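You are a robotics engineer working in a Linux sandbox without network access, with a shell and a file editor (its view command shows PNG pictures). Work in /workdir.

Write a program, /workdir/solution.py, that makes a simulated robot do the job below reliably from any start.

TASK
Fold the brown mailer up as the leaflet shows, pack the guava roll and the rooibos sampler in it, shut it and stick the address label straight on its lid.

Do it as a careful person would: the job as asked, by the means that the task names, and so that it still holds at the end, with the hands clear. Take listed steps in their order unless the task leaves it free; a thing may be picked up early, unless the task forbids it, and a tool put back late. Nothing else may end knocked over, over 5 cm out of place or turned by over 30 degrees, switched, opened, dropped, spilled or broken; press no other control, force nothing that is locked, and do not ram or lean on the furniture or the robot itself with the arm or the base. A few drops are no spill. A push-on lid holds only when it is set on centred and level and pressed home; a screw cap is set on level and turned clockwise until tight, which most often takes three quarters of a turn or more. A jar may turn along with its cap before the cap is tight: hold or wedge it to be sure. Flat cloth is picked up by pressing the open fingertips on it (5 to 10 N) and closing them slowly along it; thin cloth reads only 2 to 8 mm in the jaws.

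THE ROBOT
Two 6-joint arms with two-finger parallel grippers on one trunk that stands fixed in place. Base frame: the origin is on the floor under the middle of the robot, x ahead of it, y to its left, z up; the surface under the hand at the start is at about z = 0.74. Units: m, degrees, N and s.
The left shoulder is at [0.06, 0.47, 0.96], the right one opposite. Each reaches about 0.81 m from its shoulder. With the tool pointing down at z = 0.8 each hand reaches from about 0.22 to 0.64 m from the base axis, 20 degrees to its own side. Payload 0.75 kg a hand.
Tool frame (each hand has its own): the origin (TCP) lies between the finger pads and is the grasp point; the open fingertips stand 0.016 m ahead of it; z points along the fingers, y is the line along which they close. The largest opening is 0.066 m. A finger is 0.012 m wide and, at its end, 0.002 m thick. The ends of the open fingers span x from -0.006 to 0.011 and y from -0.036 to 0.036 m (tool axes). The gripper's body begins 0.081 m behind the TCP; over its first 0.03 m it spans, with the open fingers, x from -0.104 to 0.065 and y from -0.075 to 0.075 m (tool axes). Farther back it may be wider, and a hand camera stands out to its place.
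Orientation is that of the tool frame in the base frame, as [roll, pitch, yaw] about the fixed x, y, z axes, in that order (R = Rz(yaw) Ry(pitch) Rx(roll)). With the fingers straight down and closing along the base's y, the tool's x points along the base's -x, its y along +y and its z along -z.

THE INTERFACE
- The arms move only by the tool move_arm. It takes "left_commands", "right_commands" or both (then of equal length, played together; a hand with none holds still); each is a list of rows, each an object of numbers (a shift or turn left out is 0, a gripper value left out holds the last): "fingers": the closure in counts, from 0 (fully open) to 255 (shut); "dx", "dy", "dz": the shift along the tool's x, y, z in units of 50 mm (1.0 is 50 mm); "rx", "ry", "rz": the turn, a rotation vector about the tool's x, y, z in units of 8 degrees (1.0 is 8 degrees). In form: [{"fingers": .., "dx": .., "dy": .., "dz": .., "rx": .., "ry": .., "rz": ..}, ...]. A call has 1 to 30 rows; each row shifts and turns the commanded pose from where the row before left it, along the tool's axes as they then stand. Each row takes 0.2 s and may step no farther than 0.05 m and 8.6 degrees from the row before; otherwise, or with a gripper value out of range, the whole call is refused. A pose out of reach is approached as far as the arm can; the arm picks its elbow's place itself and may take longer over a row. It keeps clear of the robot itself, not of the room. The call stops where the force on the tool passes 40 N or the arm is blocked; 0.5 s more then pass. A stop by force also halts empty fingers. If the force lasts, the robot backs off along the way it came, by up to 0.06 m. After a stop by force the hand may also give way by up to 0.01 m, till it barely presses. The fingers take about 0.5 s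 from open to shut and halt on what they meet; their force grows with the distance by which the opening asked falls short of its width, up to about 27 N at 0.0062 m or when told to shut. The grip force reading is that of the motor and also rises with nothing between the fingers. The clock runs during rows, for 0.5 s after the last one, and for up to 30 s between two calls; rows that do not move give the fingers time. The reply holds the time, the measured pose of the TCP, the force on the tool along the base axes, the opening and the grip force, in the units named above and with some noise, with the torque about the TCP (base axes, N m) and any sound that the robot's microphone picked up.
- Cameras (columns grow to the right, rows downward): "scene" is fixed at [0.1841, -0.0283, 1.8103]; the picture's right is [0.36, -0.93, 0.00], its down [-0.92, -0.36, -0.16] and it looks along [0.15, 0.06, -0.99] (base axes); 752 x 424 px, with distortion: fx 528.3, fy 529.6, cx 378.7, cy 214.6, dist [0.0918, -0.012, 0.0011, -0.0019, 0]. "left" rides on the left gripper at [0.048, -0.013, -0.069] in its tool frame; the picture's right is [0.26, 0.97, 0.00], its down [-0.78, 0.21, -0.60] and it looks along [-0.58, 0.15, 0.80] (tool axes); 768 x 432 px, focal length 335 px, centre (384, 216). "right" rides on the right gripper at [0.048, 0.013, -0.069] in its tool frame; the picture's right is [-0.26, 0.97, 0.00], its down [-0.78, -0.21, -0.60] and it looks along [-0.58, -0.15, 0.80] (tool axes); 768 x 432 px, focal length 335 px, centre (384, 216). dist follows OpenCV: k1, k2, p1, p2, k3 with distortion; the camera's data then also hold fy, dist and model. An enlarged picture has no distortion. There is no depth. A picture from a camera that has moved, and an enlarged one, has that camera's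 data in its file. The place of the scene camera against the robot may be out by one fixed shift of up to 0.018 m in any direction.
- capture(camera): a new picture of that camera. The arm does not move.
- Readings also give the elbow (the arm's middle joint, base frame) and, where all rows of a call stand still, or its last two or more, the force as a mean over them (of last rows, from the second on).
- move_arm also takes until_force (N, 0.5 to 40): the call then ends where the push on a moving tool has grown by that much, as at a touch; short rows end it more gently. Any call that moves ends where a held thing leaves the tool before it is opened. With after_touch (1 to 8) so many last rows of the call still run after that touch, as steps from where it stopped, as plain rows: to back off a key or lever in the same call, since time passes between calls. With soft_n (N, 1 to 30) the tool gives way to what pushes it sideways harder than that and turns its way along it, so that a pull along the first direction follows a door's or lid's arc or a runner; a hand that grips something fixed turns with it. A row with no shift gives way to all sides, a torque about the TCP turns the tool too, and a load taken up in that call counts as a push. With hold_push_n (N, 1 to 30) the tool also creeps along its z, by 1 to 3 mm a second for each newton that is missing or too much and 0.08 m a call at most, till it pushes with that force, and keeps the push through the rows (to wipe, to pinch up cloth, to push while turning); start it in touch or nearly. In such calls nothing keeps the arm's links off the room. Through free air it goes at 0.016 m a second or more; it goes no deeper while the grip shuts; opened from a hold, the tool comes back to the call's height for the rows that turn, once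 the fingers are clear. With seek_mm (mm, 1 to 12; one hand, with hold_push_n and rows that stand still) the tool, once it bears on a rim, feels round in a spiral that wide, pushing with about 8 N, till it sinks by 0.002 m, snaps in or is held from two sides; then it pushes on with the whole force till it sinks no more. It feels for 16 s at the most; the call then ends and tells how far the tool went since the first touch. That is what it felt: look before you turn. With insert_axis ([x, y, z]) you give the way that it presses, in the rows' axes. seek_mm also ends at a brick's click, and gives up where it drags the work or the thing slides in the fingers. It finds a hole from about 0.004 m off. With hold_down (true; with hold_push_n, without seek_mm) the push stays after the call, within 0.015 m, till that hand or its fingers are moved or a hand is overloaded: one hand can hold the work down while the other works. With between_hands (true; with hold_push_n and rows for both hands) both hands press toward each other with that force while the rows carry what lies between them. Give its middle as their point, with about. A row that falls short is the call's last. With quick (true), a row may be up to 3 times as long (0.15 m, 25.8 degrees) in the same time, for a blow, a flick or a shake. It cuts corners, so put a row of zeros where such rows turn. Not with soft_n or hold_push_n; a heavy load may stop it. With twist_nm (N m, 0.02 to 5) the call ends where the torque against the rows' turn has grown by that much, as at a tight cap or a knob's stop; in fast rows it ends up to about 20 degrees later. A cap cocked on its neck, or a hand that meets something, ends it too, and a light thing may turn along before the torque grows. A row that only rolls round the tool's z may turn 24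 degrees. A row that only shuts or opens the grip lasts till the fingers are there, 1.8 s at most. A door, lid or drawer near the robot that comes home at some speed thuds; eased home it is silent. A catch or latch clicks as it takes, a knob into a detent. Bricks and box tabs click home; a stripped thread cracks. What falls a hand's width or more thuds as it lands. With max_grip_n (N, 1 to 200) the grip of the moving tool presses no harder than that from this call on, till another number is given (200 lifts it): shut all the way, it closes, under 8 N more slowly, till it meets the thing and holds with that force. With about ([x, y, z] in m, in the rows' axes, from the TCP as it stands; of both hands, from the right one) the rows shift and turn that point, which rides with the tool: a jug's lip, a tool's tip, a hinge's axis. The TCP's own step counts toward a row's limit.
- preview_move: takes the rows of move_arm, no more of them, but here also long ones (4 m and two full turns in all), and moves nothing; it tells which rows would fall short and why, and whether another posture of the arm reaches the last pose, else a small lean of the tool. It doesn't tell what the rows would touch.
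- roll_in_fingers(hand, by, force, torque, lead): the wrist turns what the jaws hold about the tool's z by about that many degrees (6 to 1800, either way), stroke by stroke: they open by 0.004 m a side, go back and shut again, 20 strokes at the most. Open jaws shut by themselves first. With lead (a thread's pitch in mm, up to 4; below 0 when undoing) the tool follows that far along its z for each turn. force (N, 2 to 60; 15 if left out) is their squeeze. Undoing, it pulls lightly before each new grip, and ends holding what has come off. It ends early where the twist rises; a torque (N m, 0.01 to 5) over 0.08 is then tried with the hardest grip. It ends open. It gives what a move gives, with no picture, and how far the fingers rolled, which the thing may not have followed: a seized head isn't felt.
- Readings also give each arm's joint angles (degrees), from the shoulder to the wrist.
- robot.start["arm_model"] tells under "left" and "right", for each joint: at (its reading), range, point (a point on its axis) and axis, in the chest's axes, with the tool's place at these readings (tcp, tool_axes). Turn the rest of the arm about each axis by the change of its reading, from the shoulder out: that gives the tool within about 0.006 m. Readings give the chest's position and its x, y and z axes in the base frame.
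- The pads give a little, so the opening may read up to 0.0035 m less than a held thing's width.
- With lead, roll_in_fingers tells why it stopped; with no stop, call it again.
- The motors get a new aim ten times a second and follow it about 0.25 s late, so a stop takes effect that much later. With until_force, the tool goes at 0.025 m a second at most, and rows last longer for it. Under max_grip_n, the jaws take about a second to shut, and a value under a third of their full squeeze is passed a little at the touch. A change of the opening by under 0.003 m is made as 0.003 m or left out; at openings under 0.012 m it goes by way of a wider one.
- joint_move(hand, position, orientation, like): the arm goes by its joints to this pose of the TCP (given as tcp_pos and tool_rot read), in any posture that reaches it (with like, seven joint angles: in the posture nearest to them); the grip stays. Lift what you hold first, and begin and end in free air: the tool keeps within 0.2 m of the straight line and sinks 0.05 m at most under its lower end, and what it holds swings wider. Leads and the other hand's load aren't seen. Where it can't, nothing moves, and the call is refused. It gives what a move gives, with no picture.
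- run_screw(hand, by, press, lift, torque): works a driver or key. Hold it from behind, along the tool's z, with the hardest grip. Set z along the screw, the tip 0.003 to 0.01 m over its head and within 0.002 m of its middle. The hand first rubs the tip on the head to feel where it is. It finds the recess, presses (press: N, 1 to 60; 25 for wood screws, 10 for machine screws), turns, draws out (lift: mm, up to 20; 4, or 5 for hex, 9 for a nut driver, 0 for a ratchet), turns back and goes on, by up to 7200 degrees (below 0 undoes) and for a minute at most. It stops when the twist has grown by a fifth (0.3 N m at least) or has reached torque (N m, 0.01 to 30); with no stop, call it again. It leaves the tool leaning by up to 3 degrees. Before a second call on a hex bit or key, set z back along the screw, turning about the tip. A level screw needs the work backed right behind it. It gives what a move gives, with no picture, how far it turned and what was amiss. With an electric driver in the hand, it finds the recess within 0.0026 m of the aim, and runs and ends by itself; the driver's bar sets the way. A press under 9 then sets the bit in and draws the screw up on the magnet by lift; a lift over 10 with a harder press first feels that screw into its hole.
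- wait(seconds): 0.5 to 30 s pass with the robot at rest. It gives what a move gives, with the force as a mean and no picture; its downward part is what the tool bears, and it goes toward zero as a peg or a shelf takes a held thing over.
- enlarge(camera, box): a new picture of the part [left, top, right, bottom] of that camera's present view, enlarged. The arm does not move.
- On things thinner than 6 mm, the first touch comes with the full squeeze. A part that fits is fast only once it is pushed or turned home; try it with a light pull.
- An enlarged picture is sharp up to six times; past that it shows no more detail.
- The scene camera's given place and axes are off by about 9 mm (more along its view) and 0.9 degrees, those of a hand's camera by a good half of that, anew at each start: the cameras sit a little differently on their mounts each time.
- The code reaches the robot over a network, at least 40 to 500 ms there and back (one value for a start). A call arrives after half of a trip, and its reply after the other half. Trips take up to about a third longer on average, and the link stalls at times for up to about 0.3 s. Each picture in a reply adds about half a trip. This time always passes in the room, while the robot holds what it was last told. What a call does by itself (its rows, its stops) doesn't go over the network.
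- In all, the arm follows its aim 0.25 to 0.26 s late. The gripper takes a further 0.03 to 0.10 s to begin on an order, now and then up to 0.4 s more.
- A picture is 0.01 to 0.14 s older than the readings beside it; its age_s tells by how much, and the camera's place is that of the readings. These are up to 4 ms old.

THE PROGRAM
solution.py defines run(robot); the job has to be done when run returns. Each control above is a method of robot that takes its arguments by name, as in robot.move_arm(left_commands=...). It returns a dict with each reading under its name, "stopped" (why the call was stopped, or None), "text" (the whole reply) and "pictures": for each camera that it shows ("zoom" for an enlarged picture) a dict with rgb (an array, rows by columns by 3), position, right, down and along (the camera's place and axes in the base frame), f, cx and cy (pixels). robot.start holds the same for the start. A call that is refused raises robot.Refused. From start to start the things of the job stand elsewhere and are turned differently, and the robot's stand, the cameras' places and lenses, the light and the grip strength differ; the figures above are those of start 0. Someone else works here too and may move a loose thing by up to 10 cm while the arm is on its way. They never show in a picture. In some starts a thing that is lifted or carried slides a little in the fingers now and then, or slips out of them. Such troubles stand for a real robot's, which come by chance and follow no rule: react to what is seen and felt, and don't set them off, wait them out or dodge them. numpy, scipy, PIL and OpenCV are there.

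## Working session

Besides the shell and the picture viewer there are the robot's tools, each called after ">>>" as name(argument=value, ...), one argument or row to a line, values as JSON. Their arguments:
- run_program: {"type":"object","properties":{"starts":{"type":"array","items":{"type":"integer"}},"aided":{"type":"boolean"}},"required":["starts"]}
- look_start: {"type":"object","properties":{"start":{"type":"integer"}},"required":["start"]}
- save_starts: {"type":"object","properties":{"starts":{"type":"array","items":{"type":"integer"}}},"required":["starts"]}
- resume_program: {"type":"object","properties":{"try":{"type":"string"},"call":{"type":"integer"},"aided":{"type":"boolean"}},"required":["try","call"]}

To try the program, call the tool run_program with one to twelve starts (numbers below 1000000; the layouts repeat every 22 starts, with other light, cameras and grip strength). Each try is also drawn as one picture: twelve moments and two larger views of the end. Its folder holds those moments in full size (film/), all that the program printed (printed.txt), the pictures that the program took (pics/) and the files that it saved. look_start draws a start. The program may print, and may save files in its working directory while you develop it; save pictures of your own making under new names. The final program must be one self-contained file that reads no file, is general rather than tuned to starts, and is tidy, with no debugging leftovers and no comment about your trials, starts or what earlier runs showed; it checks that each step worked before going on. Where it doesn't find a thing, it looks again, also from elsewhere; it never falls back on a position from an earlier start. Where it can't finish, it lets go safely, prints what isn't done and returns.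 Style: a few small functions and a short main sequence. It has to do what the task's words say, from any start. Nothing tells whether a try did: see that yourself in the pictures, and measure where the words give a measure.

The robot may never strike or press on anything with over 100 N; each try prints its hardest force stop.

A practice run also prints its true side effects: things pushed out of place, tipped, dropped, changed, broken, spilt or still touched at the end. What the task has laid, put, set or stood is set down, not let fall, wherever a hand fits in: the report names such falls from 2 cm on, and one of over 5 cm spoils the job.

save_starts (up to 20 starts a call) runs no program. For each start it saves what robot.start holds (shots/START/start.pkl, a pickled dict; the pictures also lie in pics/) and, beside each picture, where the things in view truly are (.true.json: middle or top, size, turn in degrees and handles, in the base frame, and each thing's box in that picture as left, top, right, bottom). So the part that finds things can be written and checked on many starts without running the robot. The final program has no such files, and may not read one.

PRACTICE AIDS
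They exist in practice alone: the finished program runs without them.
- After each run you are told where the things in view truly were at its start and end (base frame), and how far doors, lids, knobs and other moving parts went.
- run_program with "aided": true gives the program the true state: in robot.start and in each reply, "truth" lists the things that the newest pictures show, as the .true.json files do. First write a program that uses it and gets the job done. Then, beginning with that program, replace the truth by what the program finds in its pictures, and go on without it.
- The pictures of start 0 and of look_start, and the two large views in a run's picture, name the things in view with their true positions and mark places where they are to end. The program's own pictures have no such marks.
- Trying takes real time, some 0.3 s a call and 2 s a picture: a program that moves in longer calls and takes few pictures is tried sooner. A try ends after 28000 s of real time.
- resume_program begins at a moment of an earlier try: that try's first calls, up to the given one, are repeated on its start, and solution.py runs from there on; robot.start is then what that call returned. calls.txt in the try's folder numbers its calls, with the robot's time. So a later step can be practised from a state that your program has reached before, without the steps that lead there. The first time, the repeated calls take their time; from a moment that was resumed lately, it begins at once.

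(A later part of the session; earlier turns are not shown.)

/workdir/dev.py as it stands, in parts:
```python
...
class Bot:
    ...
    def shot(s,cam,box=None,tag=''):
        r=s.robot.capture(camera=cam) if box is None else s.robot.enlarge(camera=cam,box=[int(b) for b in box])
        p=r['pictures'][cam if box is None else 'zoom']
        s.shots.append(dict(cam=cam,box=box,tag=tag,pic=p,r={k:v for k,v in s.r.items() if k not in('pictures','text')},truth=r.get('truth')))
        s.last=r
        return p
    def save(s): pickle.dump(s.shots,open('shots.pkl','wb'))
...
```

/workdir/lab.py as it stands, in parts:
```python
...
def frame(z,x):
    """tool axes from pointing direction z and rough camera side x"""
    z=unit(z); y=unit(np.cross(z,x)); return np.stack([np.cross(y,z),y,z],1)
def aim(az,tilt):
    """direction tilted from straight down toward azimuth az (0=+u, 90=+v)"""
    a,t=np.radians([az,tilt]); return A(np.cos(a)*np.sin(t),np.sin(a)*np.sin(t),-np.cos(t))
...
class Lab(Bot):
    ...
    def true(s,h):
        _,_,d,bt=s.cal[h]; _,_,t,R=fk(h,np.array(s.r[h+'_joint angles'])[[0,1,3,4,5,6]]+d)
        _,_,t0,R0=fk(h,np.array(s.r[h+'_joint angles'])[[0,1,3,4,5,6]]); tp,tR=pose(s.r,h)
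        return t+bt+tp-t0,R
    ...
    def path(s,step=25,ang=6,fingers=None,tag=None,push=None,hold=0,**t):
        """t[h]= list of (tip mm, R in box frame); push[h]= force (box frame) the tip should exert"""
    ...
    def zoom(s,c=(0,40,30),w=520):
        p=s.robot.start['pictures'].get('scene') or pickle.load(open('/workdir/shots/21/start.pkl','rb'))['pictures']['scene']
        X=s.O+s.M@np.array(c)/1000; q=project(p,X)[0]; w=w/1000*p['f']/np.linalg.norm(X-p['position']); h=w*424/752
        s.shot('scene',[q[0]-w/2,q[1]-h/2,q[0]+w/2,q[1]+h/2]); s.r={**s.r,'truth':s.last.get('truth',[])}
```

View /workdir/v/a.png

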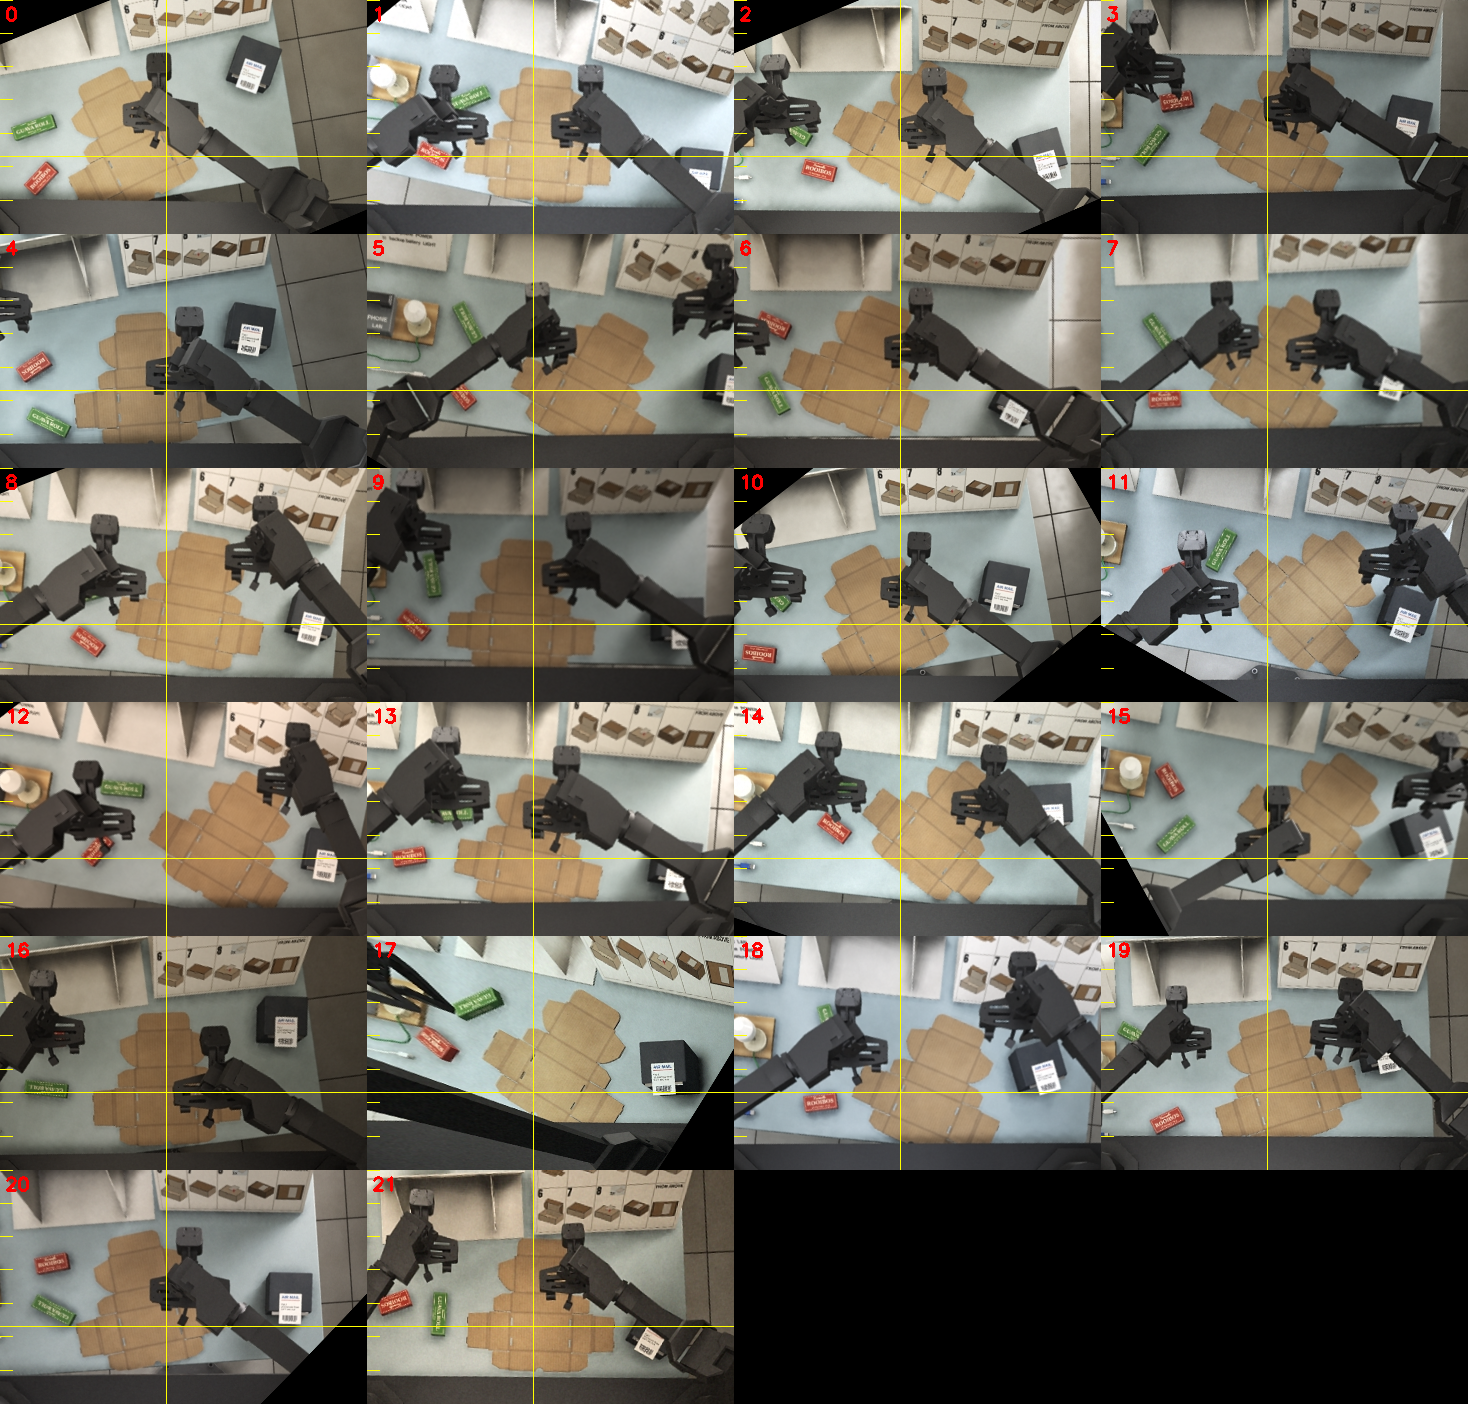

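```bash
cd /workdir; ls; wc -l *.py; cat dev.py lab.py
```

```text
__pycache__
an1.py
cal21.pkl
calib1.py
calib2.py
calib3.py
dev.py
lab.py
model.py
mont.py
pics
plot.py
runs
shots
solution.py
start0
v
   13 an1.py
   26 calib1.py
   44 calib2.py
   26 calib3.py
   53 dev.py
   86 lab.py
   68 model.py
   15 mont.py
   14 plot.py
   23 solution.py
  368 total
import numpy as np, pickle, time, cv2
from scipy.spatial.transform import Rotation as Rot
DOWN=np.diag([-1.,1,-1])
def rot(axis,deg): 
    a=np.array(axis,float); return Rot.from_rotvec(a/np.linalg.norm(a)*np.radians(deg)).as_matrix()
def pose(r,h):
    return np.array(r[h+'_tcp_pos']), Rot.from_euler('xyz',r[h+'_tool_rot'],degrees=True).as_matrix()
def rows(p0,R0,p1,R1,n):
    rv=Rot.from_matrix(R0.T@R1).as_rotvec()
    out=[];R=R0
    for i in range(n):
        d=R.T@(p1-p0)/n/0.05; w=np.degrees(rv)/n/8
        out.append(dict(dx=d[0],dy=d[1],dz=d[2],rx=w[0],ry=w[1],rz=w[2]))
        R=R@Rot.from_rotvec(rv/n).as_matrix()
    return out
def nrows(p0,R0,p1,R1,step,ang):
    return int(max(1,np.ceil(np.linalg.norm(p1-p0)/step),np.ceil(np.degrees(Rot.from_matrix(R0.T@R1).magnitude())/ang)))
class Bot:
    def __init__(s,robot):
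        s.robot=robot; s.r=robot.start; s.cmd={h:pose(s.r,h) for h in('left','right')}; s.shots=[]
    def go(s,step=0.04,ang=8,fingers=None,**t):
        kw={k:t.pop(k) for k in list(t) if k not in('left','right')}
        n=max(nrows(*s.cmd[h],np.array(t[h][0]),t[h][1],step,ang) for h in t)
        R={h:rows(*s.cmd[h],np.array(t[h][0]),t[h][1],n) for h in t}
        if fingers is not None:
            for h in R: R[h][0]['fingers']=fingers
        for k in range(0,n,30):
            s.r=s.robot.move_arm(**{h+'_commands':R[h][k:k+30] for h in R},**kw)
            if s.r['stopped']: print('STOP',s.r['stopped']); break
        for h in t: s.cmd[h]=(np.array(t[h][0],float),t[h][1])
        return s.r
    def shot(s,cam,box=None,tag=''):
        r=s.robot.capture(camera=cam) if box is None else s.robot.enlarge(camera=cam,box=[int(b) for b in box])
        p=r['pictures'][cam if box is None else 'zoom']
        s.shots.append(dict(cam=cam,box=box,tag=tag,pic=p,r={k:v for k,v in s.r.items() if k not in('pictures','text')},truth=r.get('truth')))
        s.last=r
        return p
    def save(s): pickle.dump(s.shots,open('shots.pkl','wb'))
def project(p,X):
    d=np.atleast_2d(X)-p['position']; x=d@p['right']/(d@p['along']); y=d@p['down']/(d@p['along'])
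    if 'dist' in p:
        k1,k2,p1,p2,k3=p['dist']; r2=x*x+y*y; f=1+k1*r2+k2*r2**2+k3*r2**3
        x,y=x*f+2*p1*x*y+p2*(r2+2*x*x),y*f+p1*(r2+2*y*y)+2*p2*x*y
    return np.stack([p['cx']+p['f']*x,p['cy']+p.get('fy',p['f'])*y],-1)
def rect(p,O,a,b,ar,br,res):
    A,B=np.meshgrid(np.arange(ar[0],ar[1],res),np.arange(br[1],br[0],-res))
    X=O+A[...,None]*a+B[...,None]*b
    uv=project(p,X.reshape(-1,3)).reshape(*A.shape,2).astype(np.float32)
    return cv2.remap(p['rgb'],uv[...,0],uv[...,1],cv2.INTER_LINEAR)
def thing(tr,n):
    tr=tr['things'] if isinstance(tr,dict) else tr
    for t in tr:
        if t['name']==n: return t
from dev import *
from model import ik
from calib2 import fk
from calib1 import true_pose
np.set_printoptions(suppress=True,linewidth=200,precision=1)
A=lambda *a: np.array(a,float)
def unit(v): v=np.array(v,float); return v/np.linalg.norm(v)
def qik(h,p,R):
    k=ik(h,p,R)
    if k is None: raise ValueError(('reach',h,p))
    q=k[0].copy(); sg=1 if h=='right' else -1
    q[[0,3,5]]*=sg; return q
def frame(z,x):
    """tool axes from pointing direction z and rough camera side x"""
    z=unit(z); y=unit(np.cross(z,x)); return np.stack([np.cross(y,z),y,z],1)
def aim(az,tilt):
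    """direction tilted from straight down toward azimuth az (0=+u, 90=+v)"""
    a,t=np.radians([az,tilt]); return A(np.cos(a)*np.sin(t),np.sin(a)*np.sin(t),-np.cos(t))
TIP=A(4.2,0,15.5)
BIAS=A(0,-0.35,-0.15,0,0,0); DEAD=A(0.15,1.05,0.45,0.2,0.3,0.2); KP=A(100,265,227,78,37,10)
SHORT={'right':'R','left':'L','front':'f','back':'b','outer':'o','inner':'i','wall':'W','ear':'E','top':'T','lid':'Lid','wing':'G','tuck':'Tuck','flap':''}
class Lab(Bot):
    def __init__(s,robot,cal,box=None):
        super().__init__(robot); s.cal=cal
        c,yaw=box or true_pose(robot.start['truth']); s.O=A(c[0],c[1],0.74); s.M=rot([0,0,1],yaw); s.off={h:TIP for h in cal}; s.des={}; s.dirn={h:np.zeros(6) for h in cal}
    def true(s,h):
        _,_,d,bt=s.cal[h]; _,_,t,R=fk(h,np.array(s.r[h+'_joint angles'])[[0,1,3,4,5,6]]+d)
        _,_,t0,R0=fk(h,np.array(s.r[h+'_joint angles'])[[0,1,3,4,5,6]]); tp,tR=pose(s.r,h)
        return t+bt+tp-t0,R
    def tip(s,h,off=None):
        t,R=s.true(h); return s.M.T@(t+R@(s.off[h] if off is None else off)/1000-s.O)*1000
    def joints(s,h,p,R):
        R=s.M@R; t=s.O+s.M@np.array(p,float)/1000-R@s.off[h]/1000
        return qik(h,t-s.cal[h][3],R)-s.cal[h][2]
    def qread(s,h): return qik(h,*pose(s.r,h))
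    def path(s,step=25,ang=6,fingers=None,tag=None,push=None,hold=0,**t):
        """t[h]= list of (tip mm, R in box frame); push[h]= force (box frame) the tip should exert"""
        kw={k:t.pop(k) for k in list(t) if k not in('left','right')}
        t={h:(v if isinstance(v,list) else [v]) for h,v in t.items()}
        push=push or {}
        cur={h:(s.des[h][0]+s.des[h][1]@(s.off[h]-s.des[h][2]),s.des[h][1]) if h in s.des else (s.tip(h),s.M.T@s.true(h)[1]) for h in t}
        Q={h:[s.joints(h,*cur[h])] for h in t}
        for i in range(max(map(len,t.values()))):
            nx={h:t[h][min(i,len(t[h])-1)][:2] for h in t}; nx={h:(np.array(p,float),R) for h,(p,R) in nx.items()}
            n=max(nrows(*cur[h],*nx[h],step,ang) for h in t)
            for h in t:
                rv=Rot.from_matrix(cur[h][1].T@nx[h][1]).as_rotvec()
                Q[h]+=[s.joints(h,cur[h][0]+(nx[h][0]-cur[h][0])*k/n,cur[h][1]@Rot.from_rotvec(rv*k/n).as_matrix()) for k in range(1,n+1)]
            cur=nx
        R={h:[] for h in t}
        for i in range(1,len(Q[h])):
            nx={}
            for h in t:
                q=Q[h][i]; s.dirn[h]=np.clip(s.dirn[h]+(q-Q[h][i-1])/0.15,-1,1); e=BIAS+DEAD*s.dirn[h]
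                if h in push:
                    pts,ax,tc,Rt=fk(h,q); tau=np.cross(ax,tc+Rt@s.off[h]/1000-pts)@(s.M@np.array(push[h],float))
                    s.dirn[h]=A(0,np.sign(tau[1]),0,0,0,0); e=BIAS+DEAD*s.dirn[h]+np.degrees(tau/KP)
                nx[h]=fk(h,q+e)[2:]
            n=max(nrows(*s.cmd[h],*nx[h],0.049,8.5) for h in t)
            for h in t: R[h]+=rows(*s.cmd[h],*nx[h],n); s.cmd[h]=nx[h]
        for h in t: R[h]+=[{} for _ in range(hold)]; s.des[h]=(*cur[h],s.off[h])
        if fingers is not None:
            for h in R: R[h][0]['fingers']=fingers
        for k in range(0,len(R[h]),30):
            s.r=s.robot.move_arm(**{h+'_commands':R[h][k:k+30] for h in R},**kw)
            if s.r['stopped']:
                print('STOP',s.r['stopped'])
                if 'passed its limit' in s.r['stopped'] or 'blocked' in s.r['stopped']: s.say('abort',*t); s.zoom(); s.save(); raise SystemExit
                for h in t: s.cmd[h]=pose(s.r,h); del s.des[h]
                break
        if tag is not None: s.say(tag,*t)
    def grip(s,h,f,**kw):
        s.r=s.robot.move_arm(**{h+'_commands':[{'fingers':f}]},**kw)
    def angles(s):
        o={}
        for t in s.r.get('truth',[]):
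            if 'now' in t and t['name'].startswith('brown') and abs(t['now'])>0.4: o[''.join(SHORT[w] for w in t['name'].split()[2:])]=round(t['now'])
        return o
    def say(s,tag,*hs):
        m=thing(s.r.get('truth',[]),'brown mailer')
        b=(str(np.round(s.M.T@(np.array(m['centre'])-s.O)*1000))+f" y{m['yaw']:.0f} t{m['tilt']}") if m else ''
        print(f"[{s.r['time']:.0f}] {tag}",*[f"{h[0]} {s.tip(h)} F{np.round(s.M.T@s.r[h+'_wrist_force'])}" for h in hs],b,' '.join(f'{k}={v}' for k,v in s.angles().items()))
    def zoom(s,c=(0,40,30),w=520):
        p=s.robot.start['pictures'].get('scene') or pickle.load(open('/workdir/shots/21/start.pkl','rb'))['pictures']['scene']
        X=s.O+s.M@np.array(c)/1000; q=project(p,X)[0]; w=w/1000*p['f']/np.linalg.norm(X-p['position']); h=w*424/752
        s.shot('scene',[q[0]-w/2,q[1]-h/2,q[0]+w/2,q[1]+h/2]); s.r={**s.r,'truth':s.last.get('truth',[])}
```

```bash
cd /workdir; cat model.py calib1.py calib2.py calib3.py; cat solution.py
```

```text
import numpy as np, cv2
from scipy.spatial.transform import Rotation as Rot
from scipy.ndimage import map_coordinates
from dev import project, rot
def mirror(h): return h+[(-a,b) for a,b in h[::-1]]
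HALF=[(0,-105.5),(6,-107),(10,-111),(11,-115.8),(91,-115.8),(91,-113.5),(120,-112),(143,-98),(143,-64),(139,-60.3),(100,-60.3),(100,-58.2),(153.7,-58.2),(153.7,-54.2),(217.3,-51.3),(217.3,-40),(220.3,-38.5),(220.3,-21),(217.3,-19.5),
 (217.3,19.5),(220.3,21),(220.3,38.5),(217.3,40),(217.3,51.3),(153.7,54.2),(153.7,58.2),(100,58.2),(100,60.3),(139,60.3),(143,64),(143,98),(120,112),(91,113.5),(91,116),(84,117),(94,120),(103,126),(113,135.5),(122.5,148.5),(132.3,165),(132.3,201.5),(83.3,218.8),(83.3,225.5),(77.5,225.5),(77.5,256.5),(75.8,264.8),(71.1,271.9),(64,276.6),(55.5,278.3),(0,278.3)]
OUT=np.array(mirror(HALF))/1000
SLOTS=[np.array([(su*84.4,sv*18),(su*84.4,sv*41.8),(su*89.2,sv*41.8),(su*89.2,sv*18)][::su*sv])/1000 for su in(1,-1) for sv in(1,-1)]
def samples(poly,step):
    P=[];N=[]
    for a,b in zip(poly,np.roll(poly,-1,0)):
        L=np.linalg.norm(b-a)
        if L<0.004: continue
        n=max(1,int(L/step)); t=(b-a)/L
        for k in range(n): P.append(a+(b-a)*(k+.5)/n); N.append([t[1],-t[0]])
    return np.array(P),np.array(N)
def brownness(rgb):
    f=cv2.GaussianBlur(rgb.astype(np.float32),(0,0),0.7)
    return (f[...,0]-f[...,2])/(f.sum(-1)+30), f.sum(-1)/3
def moved(p,x,pivot):
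    R=Rot.from_rotvec(x[3:]).as_matrix(); q=dict(p)
    q['position']=pivot+R@(p['position']-pivot)+x[:3]
    for k in('right','down','along'): q[k]=R@p[k]
    return q
def fit_cam(p,c,yaw,ranges=(30,20,12,8,5,3,3),draw=None):
    """camera pose from flat blank at c (top surface centre)"""
    B,V=brownness(p['rgb'])
    P,N=samples(OUT,0.005); k=~((abs(P[:,1])>0.057)&(abs(P[:,1])<0.0612)&(abs(P[:,0])<0.14)); P,N=P[k],N[k]
    n0=len(P)
    for s in SLOTS:
        a,b=samples(s,0.004); P=np.vstack([P,a]); N=np.vstack([N,b])
    M=rot([0,0,1],yaw); X0=c+P@M[:,:2].T; N3=N@M[:,:2].T
    p=dict(p)
    for rg in ranges:
        X=X0.copy(); X[:,2]-=0.003*(np.sum((p['position']-X)*N3,1)>0)
        q=project(p,X); n=project(p,X+N3*0.001)-q; t=project(p,X+np.cross([0,0,1],N3)*0.001)-q
        t/=np.linalg.norm(t,axis=1)[:,None]; n-=t*np.sum(n*t,1)[:,None]; n/=np.linalg.norm(n,axis=1)[:,None]
        s=np.arange(-rg,rg+.1,0.5); S=q[:,None]+s[None,:,None]*n[:,None]
        b=map_coordinates(B,[S[...,1]-.5,S[...,0]-.5],order=1,cval=np.nan); v=map_coordinates(V,[S[...,1]-.5,S[...,0]-.5],order=1,cval=0)
        g=b[:,:-4]-b[:,4:]; g=np.where((np.minimum(v[:,:-4],v[:,4:])>60)&(b[:,4:]<0.04)&(b[:,:-4]>0.04),g,0); g=np.nan_to_num(g)
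        j=g.argmax(1); ok=(g.max(1)>0.05)&((X-p['position'])@p['along']>0.03)
        if rg>6: ok[n0:]=False
        w=np.where(abs(np.arange(g.shape[1])-j[:,None])<=3,np.maximum(g,0)**2,0); off=(w*s[2:-2]).sum(1)/(w.sum(1)+1e-12)
        tgt=q+off[:,None]*n
        for it in range(3):
            q=project(p,X); r=np.sum((tgt-q)*n,1)[ok]
            J=np.stack([np.sum((project(moved(p,e*1e-5,p['position']),X)-q)*n,1)[ok]/1e-5 for e in np.eye(6)],1)
            W=1/(1+(r/(rg/4))**2)
            x=np.linalg.solve(J.T@(J*W[:,None])+np.diag([1e4]*3+[1e3]*3),J.T@(W*r))
            p=moved(p,x,p['position'])
    if draw is not None:
        im=p['rgb'][...,::-1].copy()
        for a,o in zip(project(p,X),ok): cv2.circle(im,(int(a[0]),int(a[1])),1,(0,255,0) if o else (0,0,255),-1)
        draw.append(im)
    return p,ok.sum(),np.median(abs(r))
def cam_R(p): return np.stack([p['right'],p['down'],p['along']],1)
# kinematics
SH={'left':np.array([0.06,0.47,0.96]),'right':np.array([0.06,-0.47,0.96])}
L1=np.hypot(0.3,0.05955); L2=0.3; L3=0.1997
def ik(h,p,R):
    w=p-R[:,2]*L3-SH[h]; az=np.arctan2(w[1],w[0]); r=np.hypot(w[0],w[1]); d=np.linalg.norm(w)
    if d>L1+L2: return None
    el=np.arctan2(w[2],r); a1=el+np.arccos((L1*L1+d*d-L2*L2)/(2*L1*d)); a2=el-np.arccos((L2*L2+d*d-L1*L1)/(2*L2*d))
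    e=np.array([np.cos(az),np.sin(az),0]); f=e*np.cos(a2)+[0,0,np.sin(a2)]; side=np.array([-e[1],e[0],0]); up=np.cross(f,side)
    z=R[:,2]; q5=np.arccos(np.clip(z@f,-1,1)); q4=np.arctan2(z@side,-z@up)
    ax=np.cross(f,z); ax/=np.linalg.norm(ax); q6=np.arctan2(np.cross(ax,R[:,1])@z,ax@R[:,1])
    return np.degrees([az,np.pi/2-a1-np.arctan2(0.05955,0.3),np.pi/2-np.arctan2(0.05955,0.3)*0-(np.pi/2-(a1-a2))+np.arctan2(0.05955,0.3),q4,q5,q6]),d
from dev import *
from model import *
import warnings; warnings.simplefilter('ignore')
def true_pose(tr):
    ref={'':(0,0),' back wall':(0,86.1),' front wall':(0,-86.1),' lid':(0,170.6),' tuck flap':(0,251.2)}
    for s,n in((1,'right'),(-1,'left')):
        ref.update({f' {n} outer wall':(s*123,0),f' {n} wall top':(s*155.8,0),f' {n} inner wall':(s*188.1,0),f' {n} back ear':(s*114.9,84.6),f' {n} front ear':(s*114.8,-84.6),f' {n} lid wing':(s*103.9,171.3)})
    A=[];B=[]
    for k,v in ref.items():
        t=thing(tr,'brown mailer'+k)
        if t: A.append(np.array(v)/1000); B.append(t['centre'][:2])
    A=np.array(A)@[1,1j];B=np.array(B)@[1,1j]
    z=np.sum((B-B.mean())*np.conj(A-A.mean())); z/=abs(z); c=B.mean()-z*A.mean()
    return np.array([c.real,c.imag,0.743]),np.degrees(np.angle(z))
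if __name__=='__main__':
  for run in('005_start21','005_start16'):
    S=pickle.load(open(f'runs/{run}/shots.pkl','rb'))
    tr=sum([s['truth'] for s in S],[]); c,yaw=true_pose(tr); print(c,yaw)
    out=[]
    for s in S[1:]:
        p=s['pic']; h=s['cam']
        q,n,e=fit_cam(p,c,yaw,ranges=(45,35,30,20,12,8,5,3,3))
        dR=cam_R(q)@cam_R(p).T; tp,tR=pose(s['r'],h); tip=q['position']+dR@(tp-p['position'])
        print(h[0],n,round(e,2),np.round(Rot.from_matrix(dR).as_rotvec(degrees=True),1),np.round((tip-tp)*1000,0),'cmd',np.round((tp-s['tag'][1])*1000,0),np.round(Rot.from_matrix(tR@s['tag'][2].T).as_rotvec(degrees=True),1)) if run=='005_start21' and len(out)%3==0 else 0
        out.append(dict(h=h,n=n,e=e,q=np.array(s['r'][h+'_joint angles']),q0=s['tag'][0],tp=tp,tR=tR,cp=p['position'],cR=cam_R(p),fp=q['position'],fR=cam_R(q),cmd=s['tag'][1:],F=s['r'][h+'_mean force']))
    pickle.dump(out,open(f'runs/{run}/fits.pkl','wb'))
from dev import *
from model import *
from scipy.optimize import least_squares
np.set_printoptions(suppress=True,linewidth=200,precision=2)
def fk(h,q):
    """q: 6 readings deg -> joint points, axes, tcp, R"""
    sg=1 if h=='right' else -1
    az=sg*q[0]; R=rot([0,0,1],az); pts=[SH[h]]; ax=[np.array([0,0,1.])*sg]
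    p=SH[h]; pts.append(p); ax.append(R[:,1]); R=R@rot([0,1,0],q[1]); p=p+R@[0.05955,0,0.3]
    pts.append(p); ax.append(R[:,1]); R=R@rot([0,1,0],q[2]-90); 
    pts.append(p); ax.append(R[:,0]*sg); R=R@rot([1,0,0],sg*q[3]); p=p+R@[0.3,0,0]
    pts.append(p); ax.append(R[:,1]); R=R@rot([0,1,0],q[4])
    pts.append(p); ax.append(R[:,0]*sg); R=R@rot([1,0,0],sg*q[5]); t=p+R@[0.1997,0,0]
    return np.array(pts),np.array(ax),t,R@np.array([[0,0,1],[0,1,0],[-1,0,0]])
def grav(h,q):
    pts,ax,t,R=fk(h,q); z=R[:,2]
    ms=[(1,0.79,(pts[1]+pts[2])/2),(2,0.32,pts[2]+(pts[4]-pts[2])*0.35),(3,0.41,pts[2]+(pts[4]-pts[2])*0.83),(4,0.115,pts[4]+z*0.047),(5,0.6,pts[4]+z*0.11-R[:,0]*0.025)]
    return np.array([sum(np.cross(c-pts[j],[0,0,-9.81*m])@ax[j] for k,m,c in ms if k>=j) for j in range(6)])
if __name__=='__main__':
  for run in('005_start21','005_start16'):
   F=pickle.load(open(f'runs/{run}/fits.pkl','rb'))
   for h in('right','left'):
    D=[f for f in F if f['h']==h and f['n']>70 and f['e']<0.45]
    for f in D: 
        f['q6']=f['q'][[0,1,3,4,5,6]]; f['dq']=np.sign(f['q6']-f['q0'][[0,1,3,4,5,6]]); f['k']=fk(h,f['q6']); f['g']=grav(h,f['q6'])
    print(run,h,len(D),'fk err',np.abs([f['k'][2]-f['tp'] for f in D]).max()*1000,max(Rot.from_matrix(f['k'][3]@f['tR'].T).magnitude()*57.3 for f in D))
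    def design(f,parts):
        pts,ax,t,R=f['k']; c=f['cp']; Jc=np.vstack([np.cross(ax,c-pts).T,ax.T])*np.pi/180
        cols=[]
        for p in parts:
            if p=='he': cols+= [np.vstack([R*1e-3,np.zeros((3,3))]),np.vstack([np.zeros((3,3)),R*np.pi/180])]
            if p=='off': cols.append(Jc)
            if p=='sag': cols.append(Jc*f['g'])
            if p=='sgn': cols.append(Jc*np.tanh(f['g']/0.05))
            if p=='dir': cols.append(Jc*f['dq'])
            if p=='gain': cols.append(Jc*(f['q6']-np.mean([g['q6'] for g in D],0))/57.3)
            if p=='bt': cols.append(np.vstack([np.eye(3)*1e-3,np.zeros((3,3))]))
            if p=='br': cols.append(np.vstack([np.cross(np.eye(3),c-t).T,np.eye(3)])*np.pi/180)
        return np.hstack(cols)
    W=np.array([1000]*3+[57.3*4]*3)
    for parts in(['he','bt','br'],['he','off'],['he','off','bt'],['he','off','bt','sag'],['he','off','bt','dir'],['he','off','bt','gain'],['he','off','bt','sgn'],['he','off','bt','sag','dir','gain']):
        A=np.vstack([design(f,parts)*W[:,None] for f in D]); y=np.hstack([np.r_[f['fp']-f['cp'],Rot.from_matrix(f['fR']@f['cR'].T).as_rotvec()]*W for f in D])
        x=np.linalg.solve(A.T@A+np.eye(A.shape[1])*0.01,A.T@y); r=(y-A@x).reshape(-1,6)
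        print('  ',parts,'rms mm',r[:,:3].std(0),'deg',r[:,3:].std(0)/4, x if len(parts) in(2,7) else '')
from calib2 import *
def fitarm(F,h,tips=None):
    D=[f for f in F if f['h']==h and f['n']>70 and f['e']<0.45]
    cp=np.mean([f['tR'].T@(f['cp']-f['tp']) for f in D],0); cR=Rot.from_matrix([f['tR'].T@f['cR'] for f in D]).mean().as_matrix()
    def parts(x): return cp+x[:3]*1e-3, Rot.from_rotvec(x[3:6],degrees=True).as_matrix()@cR, x[6:12], x[12:15]*1e-3
    def res(x):
        p,R,d,bt=parts(x); r=[]
        for f in D:
            _,_,t,T=fk(h,f['q'][[0,1,3,4,5,6]]+d)
            r+=[(t+bt+T@p-f['fp'])*1000,Rot.from_matrix(T@R@f['fR'].T).as_rotvec(degrees=True)*4]
        if tips is not None:
            cam=dict(position=p,right=R[:,0],down=R[:,1],along=R[:,2],f=335.3,cx=384,cy=216)
            r.append((project(cam,TIPS)-tips).ravel()*3)
        return np.hstack(r+[x[:3]/5,x[3:6]/0.5,x[6:12]/2,x[12:]/2])
    s=least_squares(res,np.zeros(15)); return parts(s.x),s
TIPS=np.array([[0.006,-0.033,0.016],[-0.006,-0.033,0.016],[0.006,0.033,0.016],[-0.006,0.033,0.016]])
if __name__=='__main__':
    F=pickle.load(open('runs/005_start21/fits.pkl','rb'))
    T={'right':np.array([(285,194),(297.5,217.5),(501,142),(502.5,171.5)]),'left':np.array([(283.5,122),(281.5,155.5),(514,177),(498.3,203.5)])}
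    out={}
    for h in T:
        (p,R,d,bt),s=fitarm(F,h); print(h,s.x,np.sqrt(np.mean(s.fun**2)))
        for (a,b),y in zip(T[h],[-.033,-.033,.033,.033]):
            ray=R@[(a-384)/335.3,(b-216)/335.3,1]; print((p+ray*(y-p[1])/ray[1])*1000)
        out[h]=(p,R,d,bt)
    pickle.dump(out,open('cal21.pkl','wb'))
import sys; sys.path.insert(0,'/workdir')
from lab import *
def run(robot):
    b=Lab(robot,pickle.load(open('/workdir/cal21.pkl','rb')))
    RR=frame(aim(180,25),[0,-1,0]); 
    RL=frame(aim(0,20),[0,-1,0]); b.off['left']=A(4.2,33,15.5)
    b.grip('right',255)
    b.path(right=([50,-20,100],RR),left=([-160,80,100],RL))
    b.zoom((-90,60,20),300)
    b.path(right=([50,-20,3],RR),left=([-153,80,1],RL))
    b.path(right=([50,-20,3],RR),push={'right':[0,0,-12]})
    def P(th,r,off=0): 
        t=np.radians(th); return ([-90-r*np.cos(t)-off*np.sin(t),80,1.5+r*np.sin(t)-off*np.cos(t)],RL)
    b.path(left=P(0,48),tag='edge')
    b.path(left=[P(t,48) for t in(5,10,20,30)],tag='30')
    b.path(left=P(30,65),tag='rel')
    for th,dw in ((105,0),(105,0),(105,0),(105,10),(105,30),(165,0),(175,0),(185,0),(185,10)):
        now=b.angles().get('LbE',0)
        b.path(left=[P(now,62,8),P(now,42,8)]+[P(t,42,2) for t in np.arange(now,th,15)]+[P(th,42,2)],tag=f'fold {th}')
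        if dw: b.r=robot.wait(seconds=dw); b.say('   wait')
        b.path(left=[P(t,48,2) for t in np.arange(th-15,70,-15)]+[P(60,66,2)],hold=3,tag='  rel')
    b.shot('left'); b.zoom()
    b.save()
```

```bash
cd /workdir; python3 -c "
import json
t=json.load(open('shots/21/pics/000_scene.true.json'))
t=t['things'] if isinstance(t,dict) else t
for x in t:
    if x['name'] in ('brown mailer','brown mailer lid','brown mailer tuck flap','brown mailer left inner wall') or not x['name'].startswith('brown'): print({k:v for k,v in x.items() if k!='box'})
"; ls runs/014_start21; head -5 runs/014_start21/calls.txt
```

```text
{'name': 'brown mailer', 'centre': [0.325, -0.013, 0.741], 'size': [0.186, 0.113, 0.003], 'yaw': -91.0, 'tilt': 0, 'foot_top_z': [0.74, 0.743]}
{'name': 'guava roll', 'centre': [0.374, 0.287, 0.748], 'size': [0.125, 0.04, 0.017], 'yaw': 177.0, 'tilt': 0, 'foot_top_z': [0.74, 0.757]}
{'name': 'rooibos sampler', 'centre': [0.407, 0.42, 0.749], 'size': [0.095, 0.046, 0.018], 'yaw': 110.0, 'tilt': 0, 'foot_top_z': [0.74, 0.758]}
{'name': 'address label', 'centre': [0.282, -0.319, 0.815], 'size': [0.06, 0.082, 0.0], 'yaw': -119.0, 'tilt': 0, 'foot_top_z': [0.814, 0.816]}
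{'name': 'brown mailer lid', 'centre': [0.496, -0.017, 0.741], 'moves': 'turns', 'axis': [-0.02, -1.0, 0.0], 'pivot': [0.441, -0.016, 0.741], 'now': -0.0, 'shut_open': [90.0, 0.0]}
calls.txt
film
film.png
pics
printed.txt
shots.pkl
solution.py
1 1.4 s move_arm
2 4.2 s move_arm
3 4.4 s enlarge
4 5.9 s move_arm
5 6.7 s move_arm
```

View /workdir/shots/21/pics/000_scene.png

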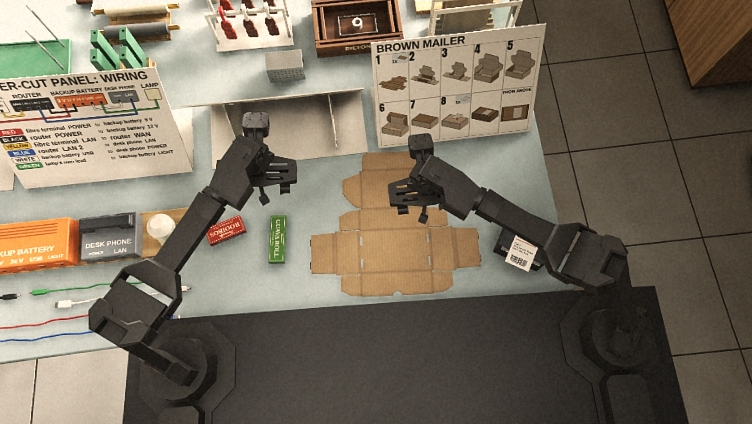

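```bash
cd /workdir
cat > solution.py <<'E'
import sys; sys.path.insert(0,'/workdir')
from lab import *
def run(robot):
    b=Lab(robot,pickle.load(open('/workdir/cal21.pkl','rb')))
    RR=frame(aim(180,30),[0,-1,0]); 
    RL=frame(aim(30,30),[0,-1,0])
    b.r=robot.move_arm(left_commands=[{'fingers':255}],right_commands=[{'fingers':255}])
    b.path(left=([20,-10,100],RL),right=([145,180,100],RR))
    b.zoom((30,100,30),450)
    b.path(left=([20,-10,3],RL),right=([142,180,1],RR))
    b.path(left=([20,-10,3],RL),push={'left':[0,0,-12]})
    def P(u,th,r=123):
        t=np.radians(th); return ([u,56.6+r*np.cos(t),1.5+r*np.sin(t)],RR)
    b.path(right=P(129,0),tag='edge')
    for u,th in((128,3),(126,6),(124,10),(120,15),(115,20),(108,25),(100,30),(90,35),(80,40)):
        b.path(right=P(u,th),tag=f'{u} {th}')
    b.zoom((30,100,30),450); b.shot('right')
    for u,th,r in((70,50,110),(70,60,100),(70,70,90),(70,80,80)):
        b.path(right=P(u,th,r),tag=f'{u} {th}')
    b.zoom((30,100,30),450)
    b.path(right=P(70,30,80),tag='rel',hold=3)
    b.path(right=([170,140,40],RR),tag='out',hold=3)
    b.zoom((30,100,30),450)
    b.save()
E
```

```text
(no output)
```

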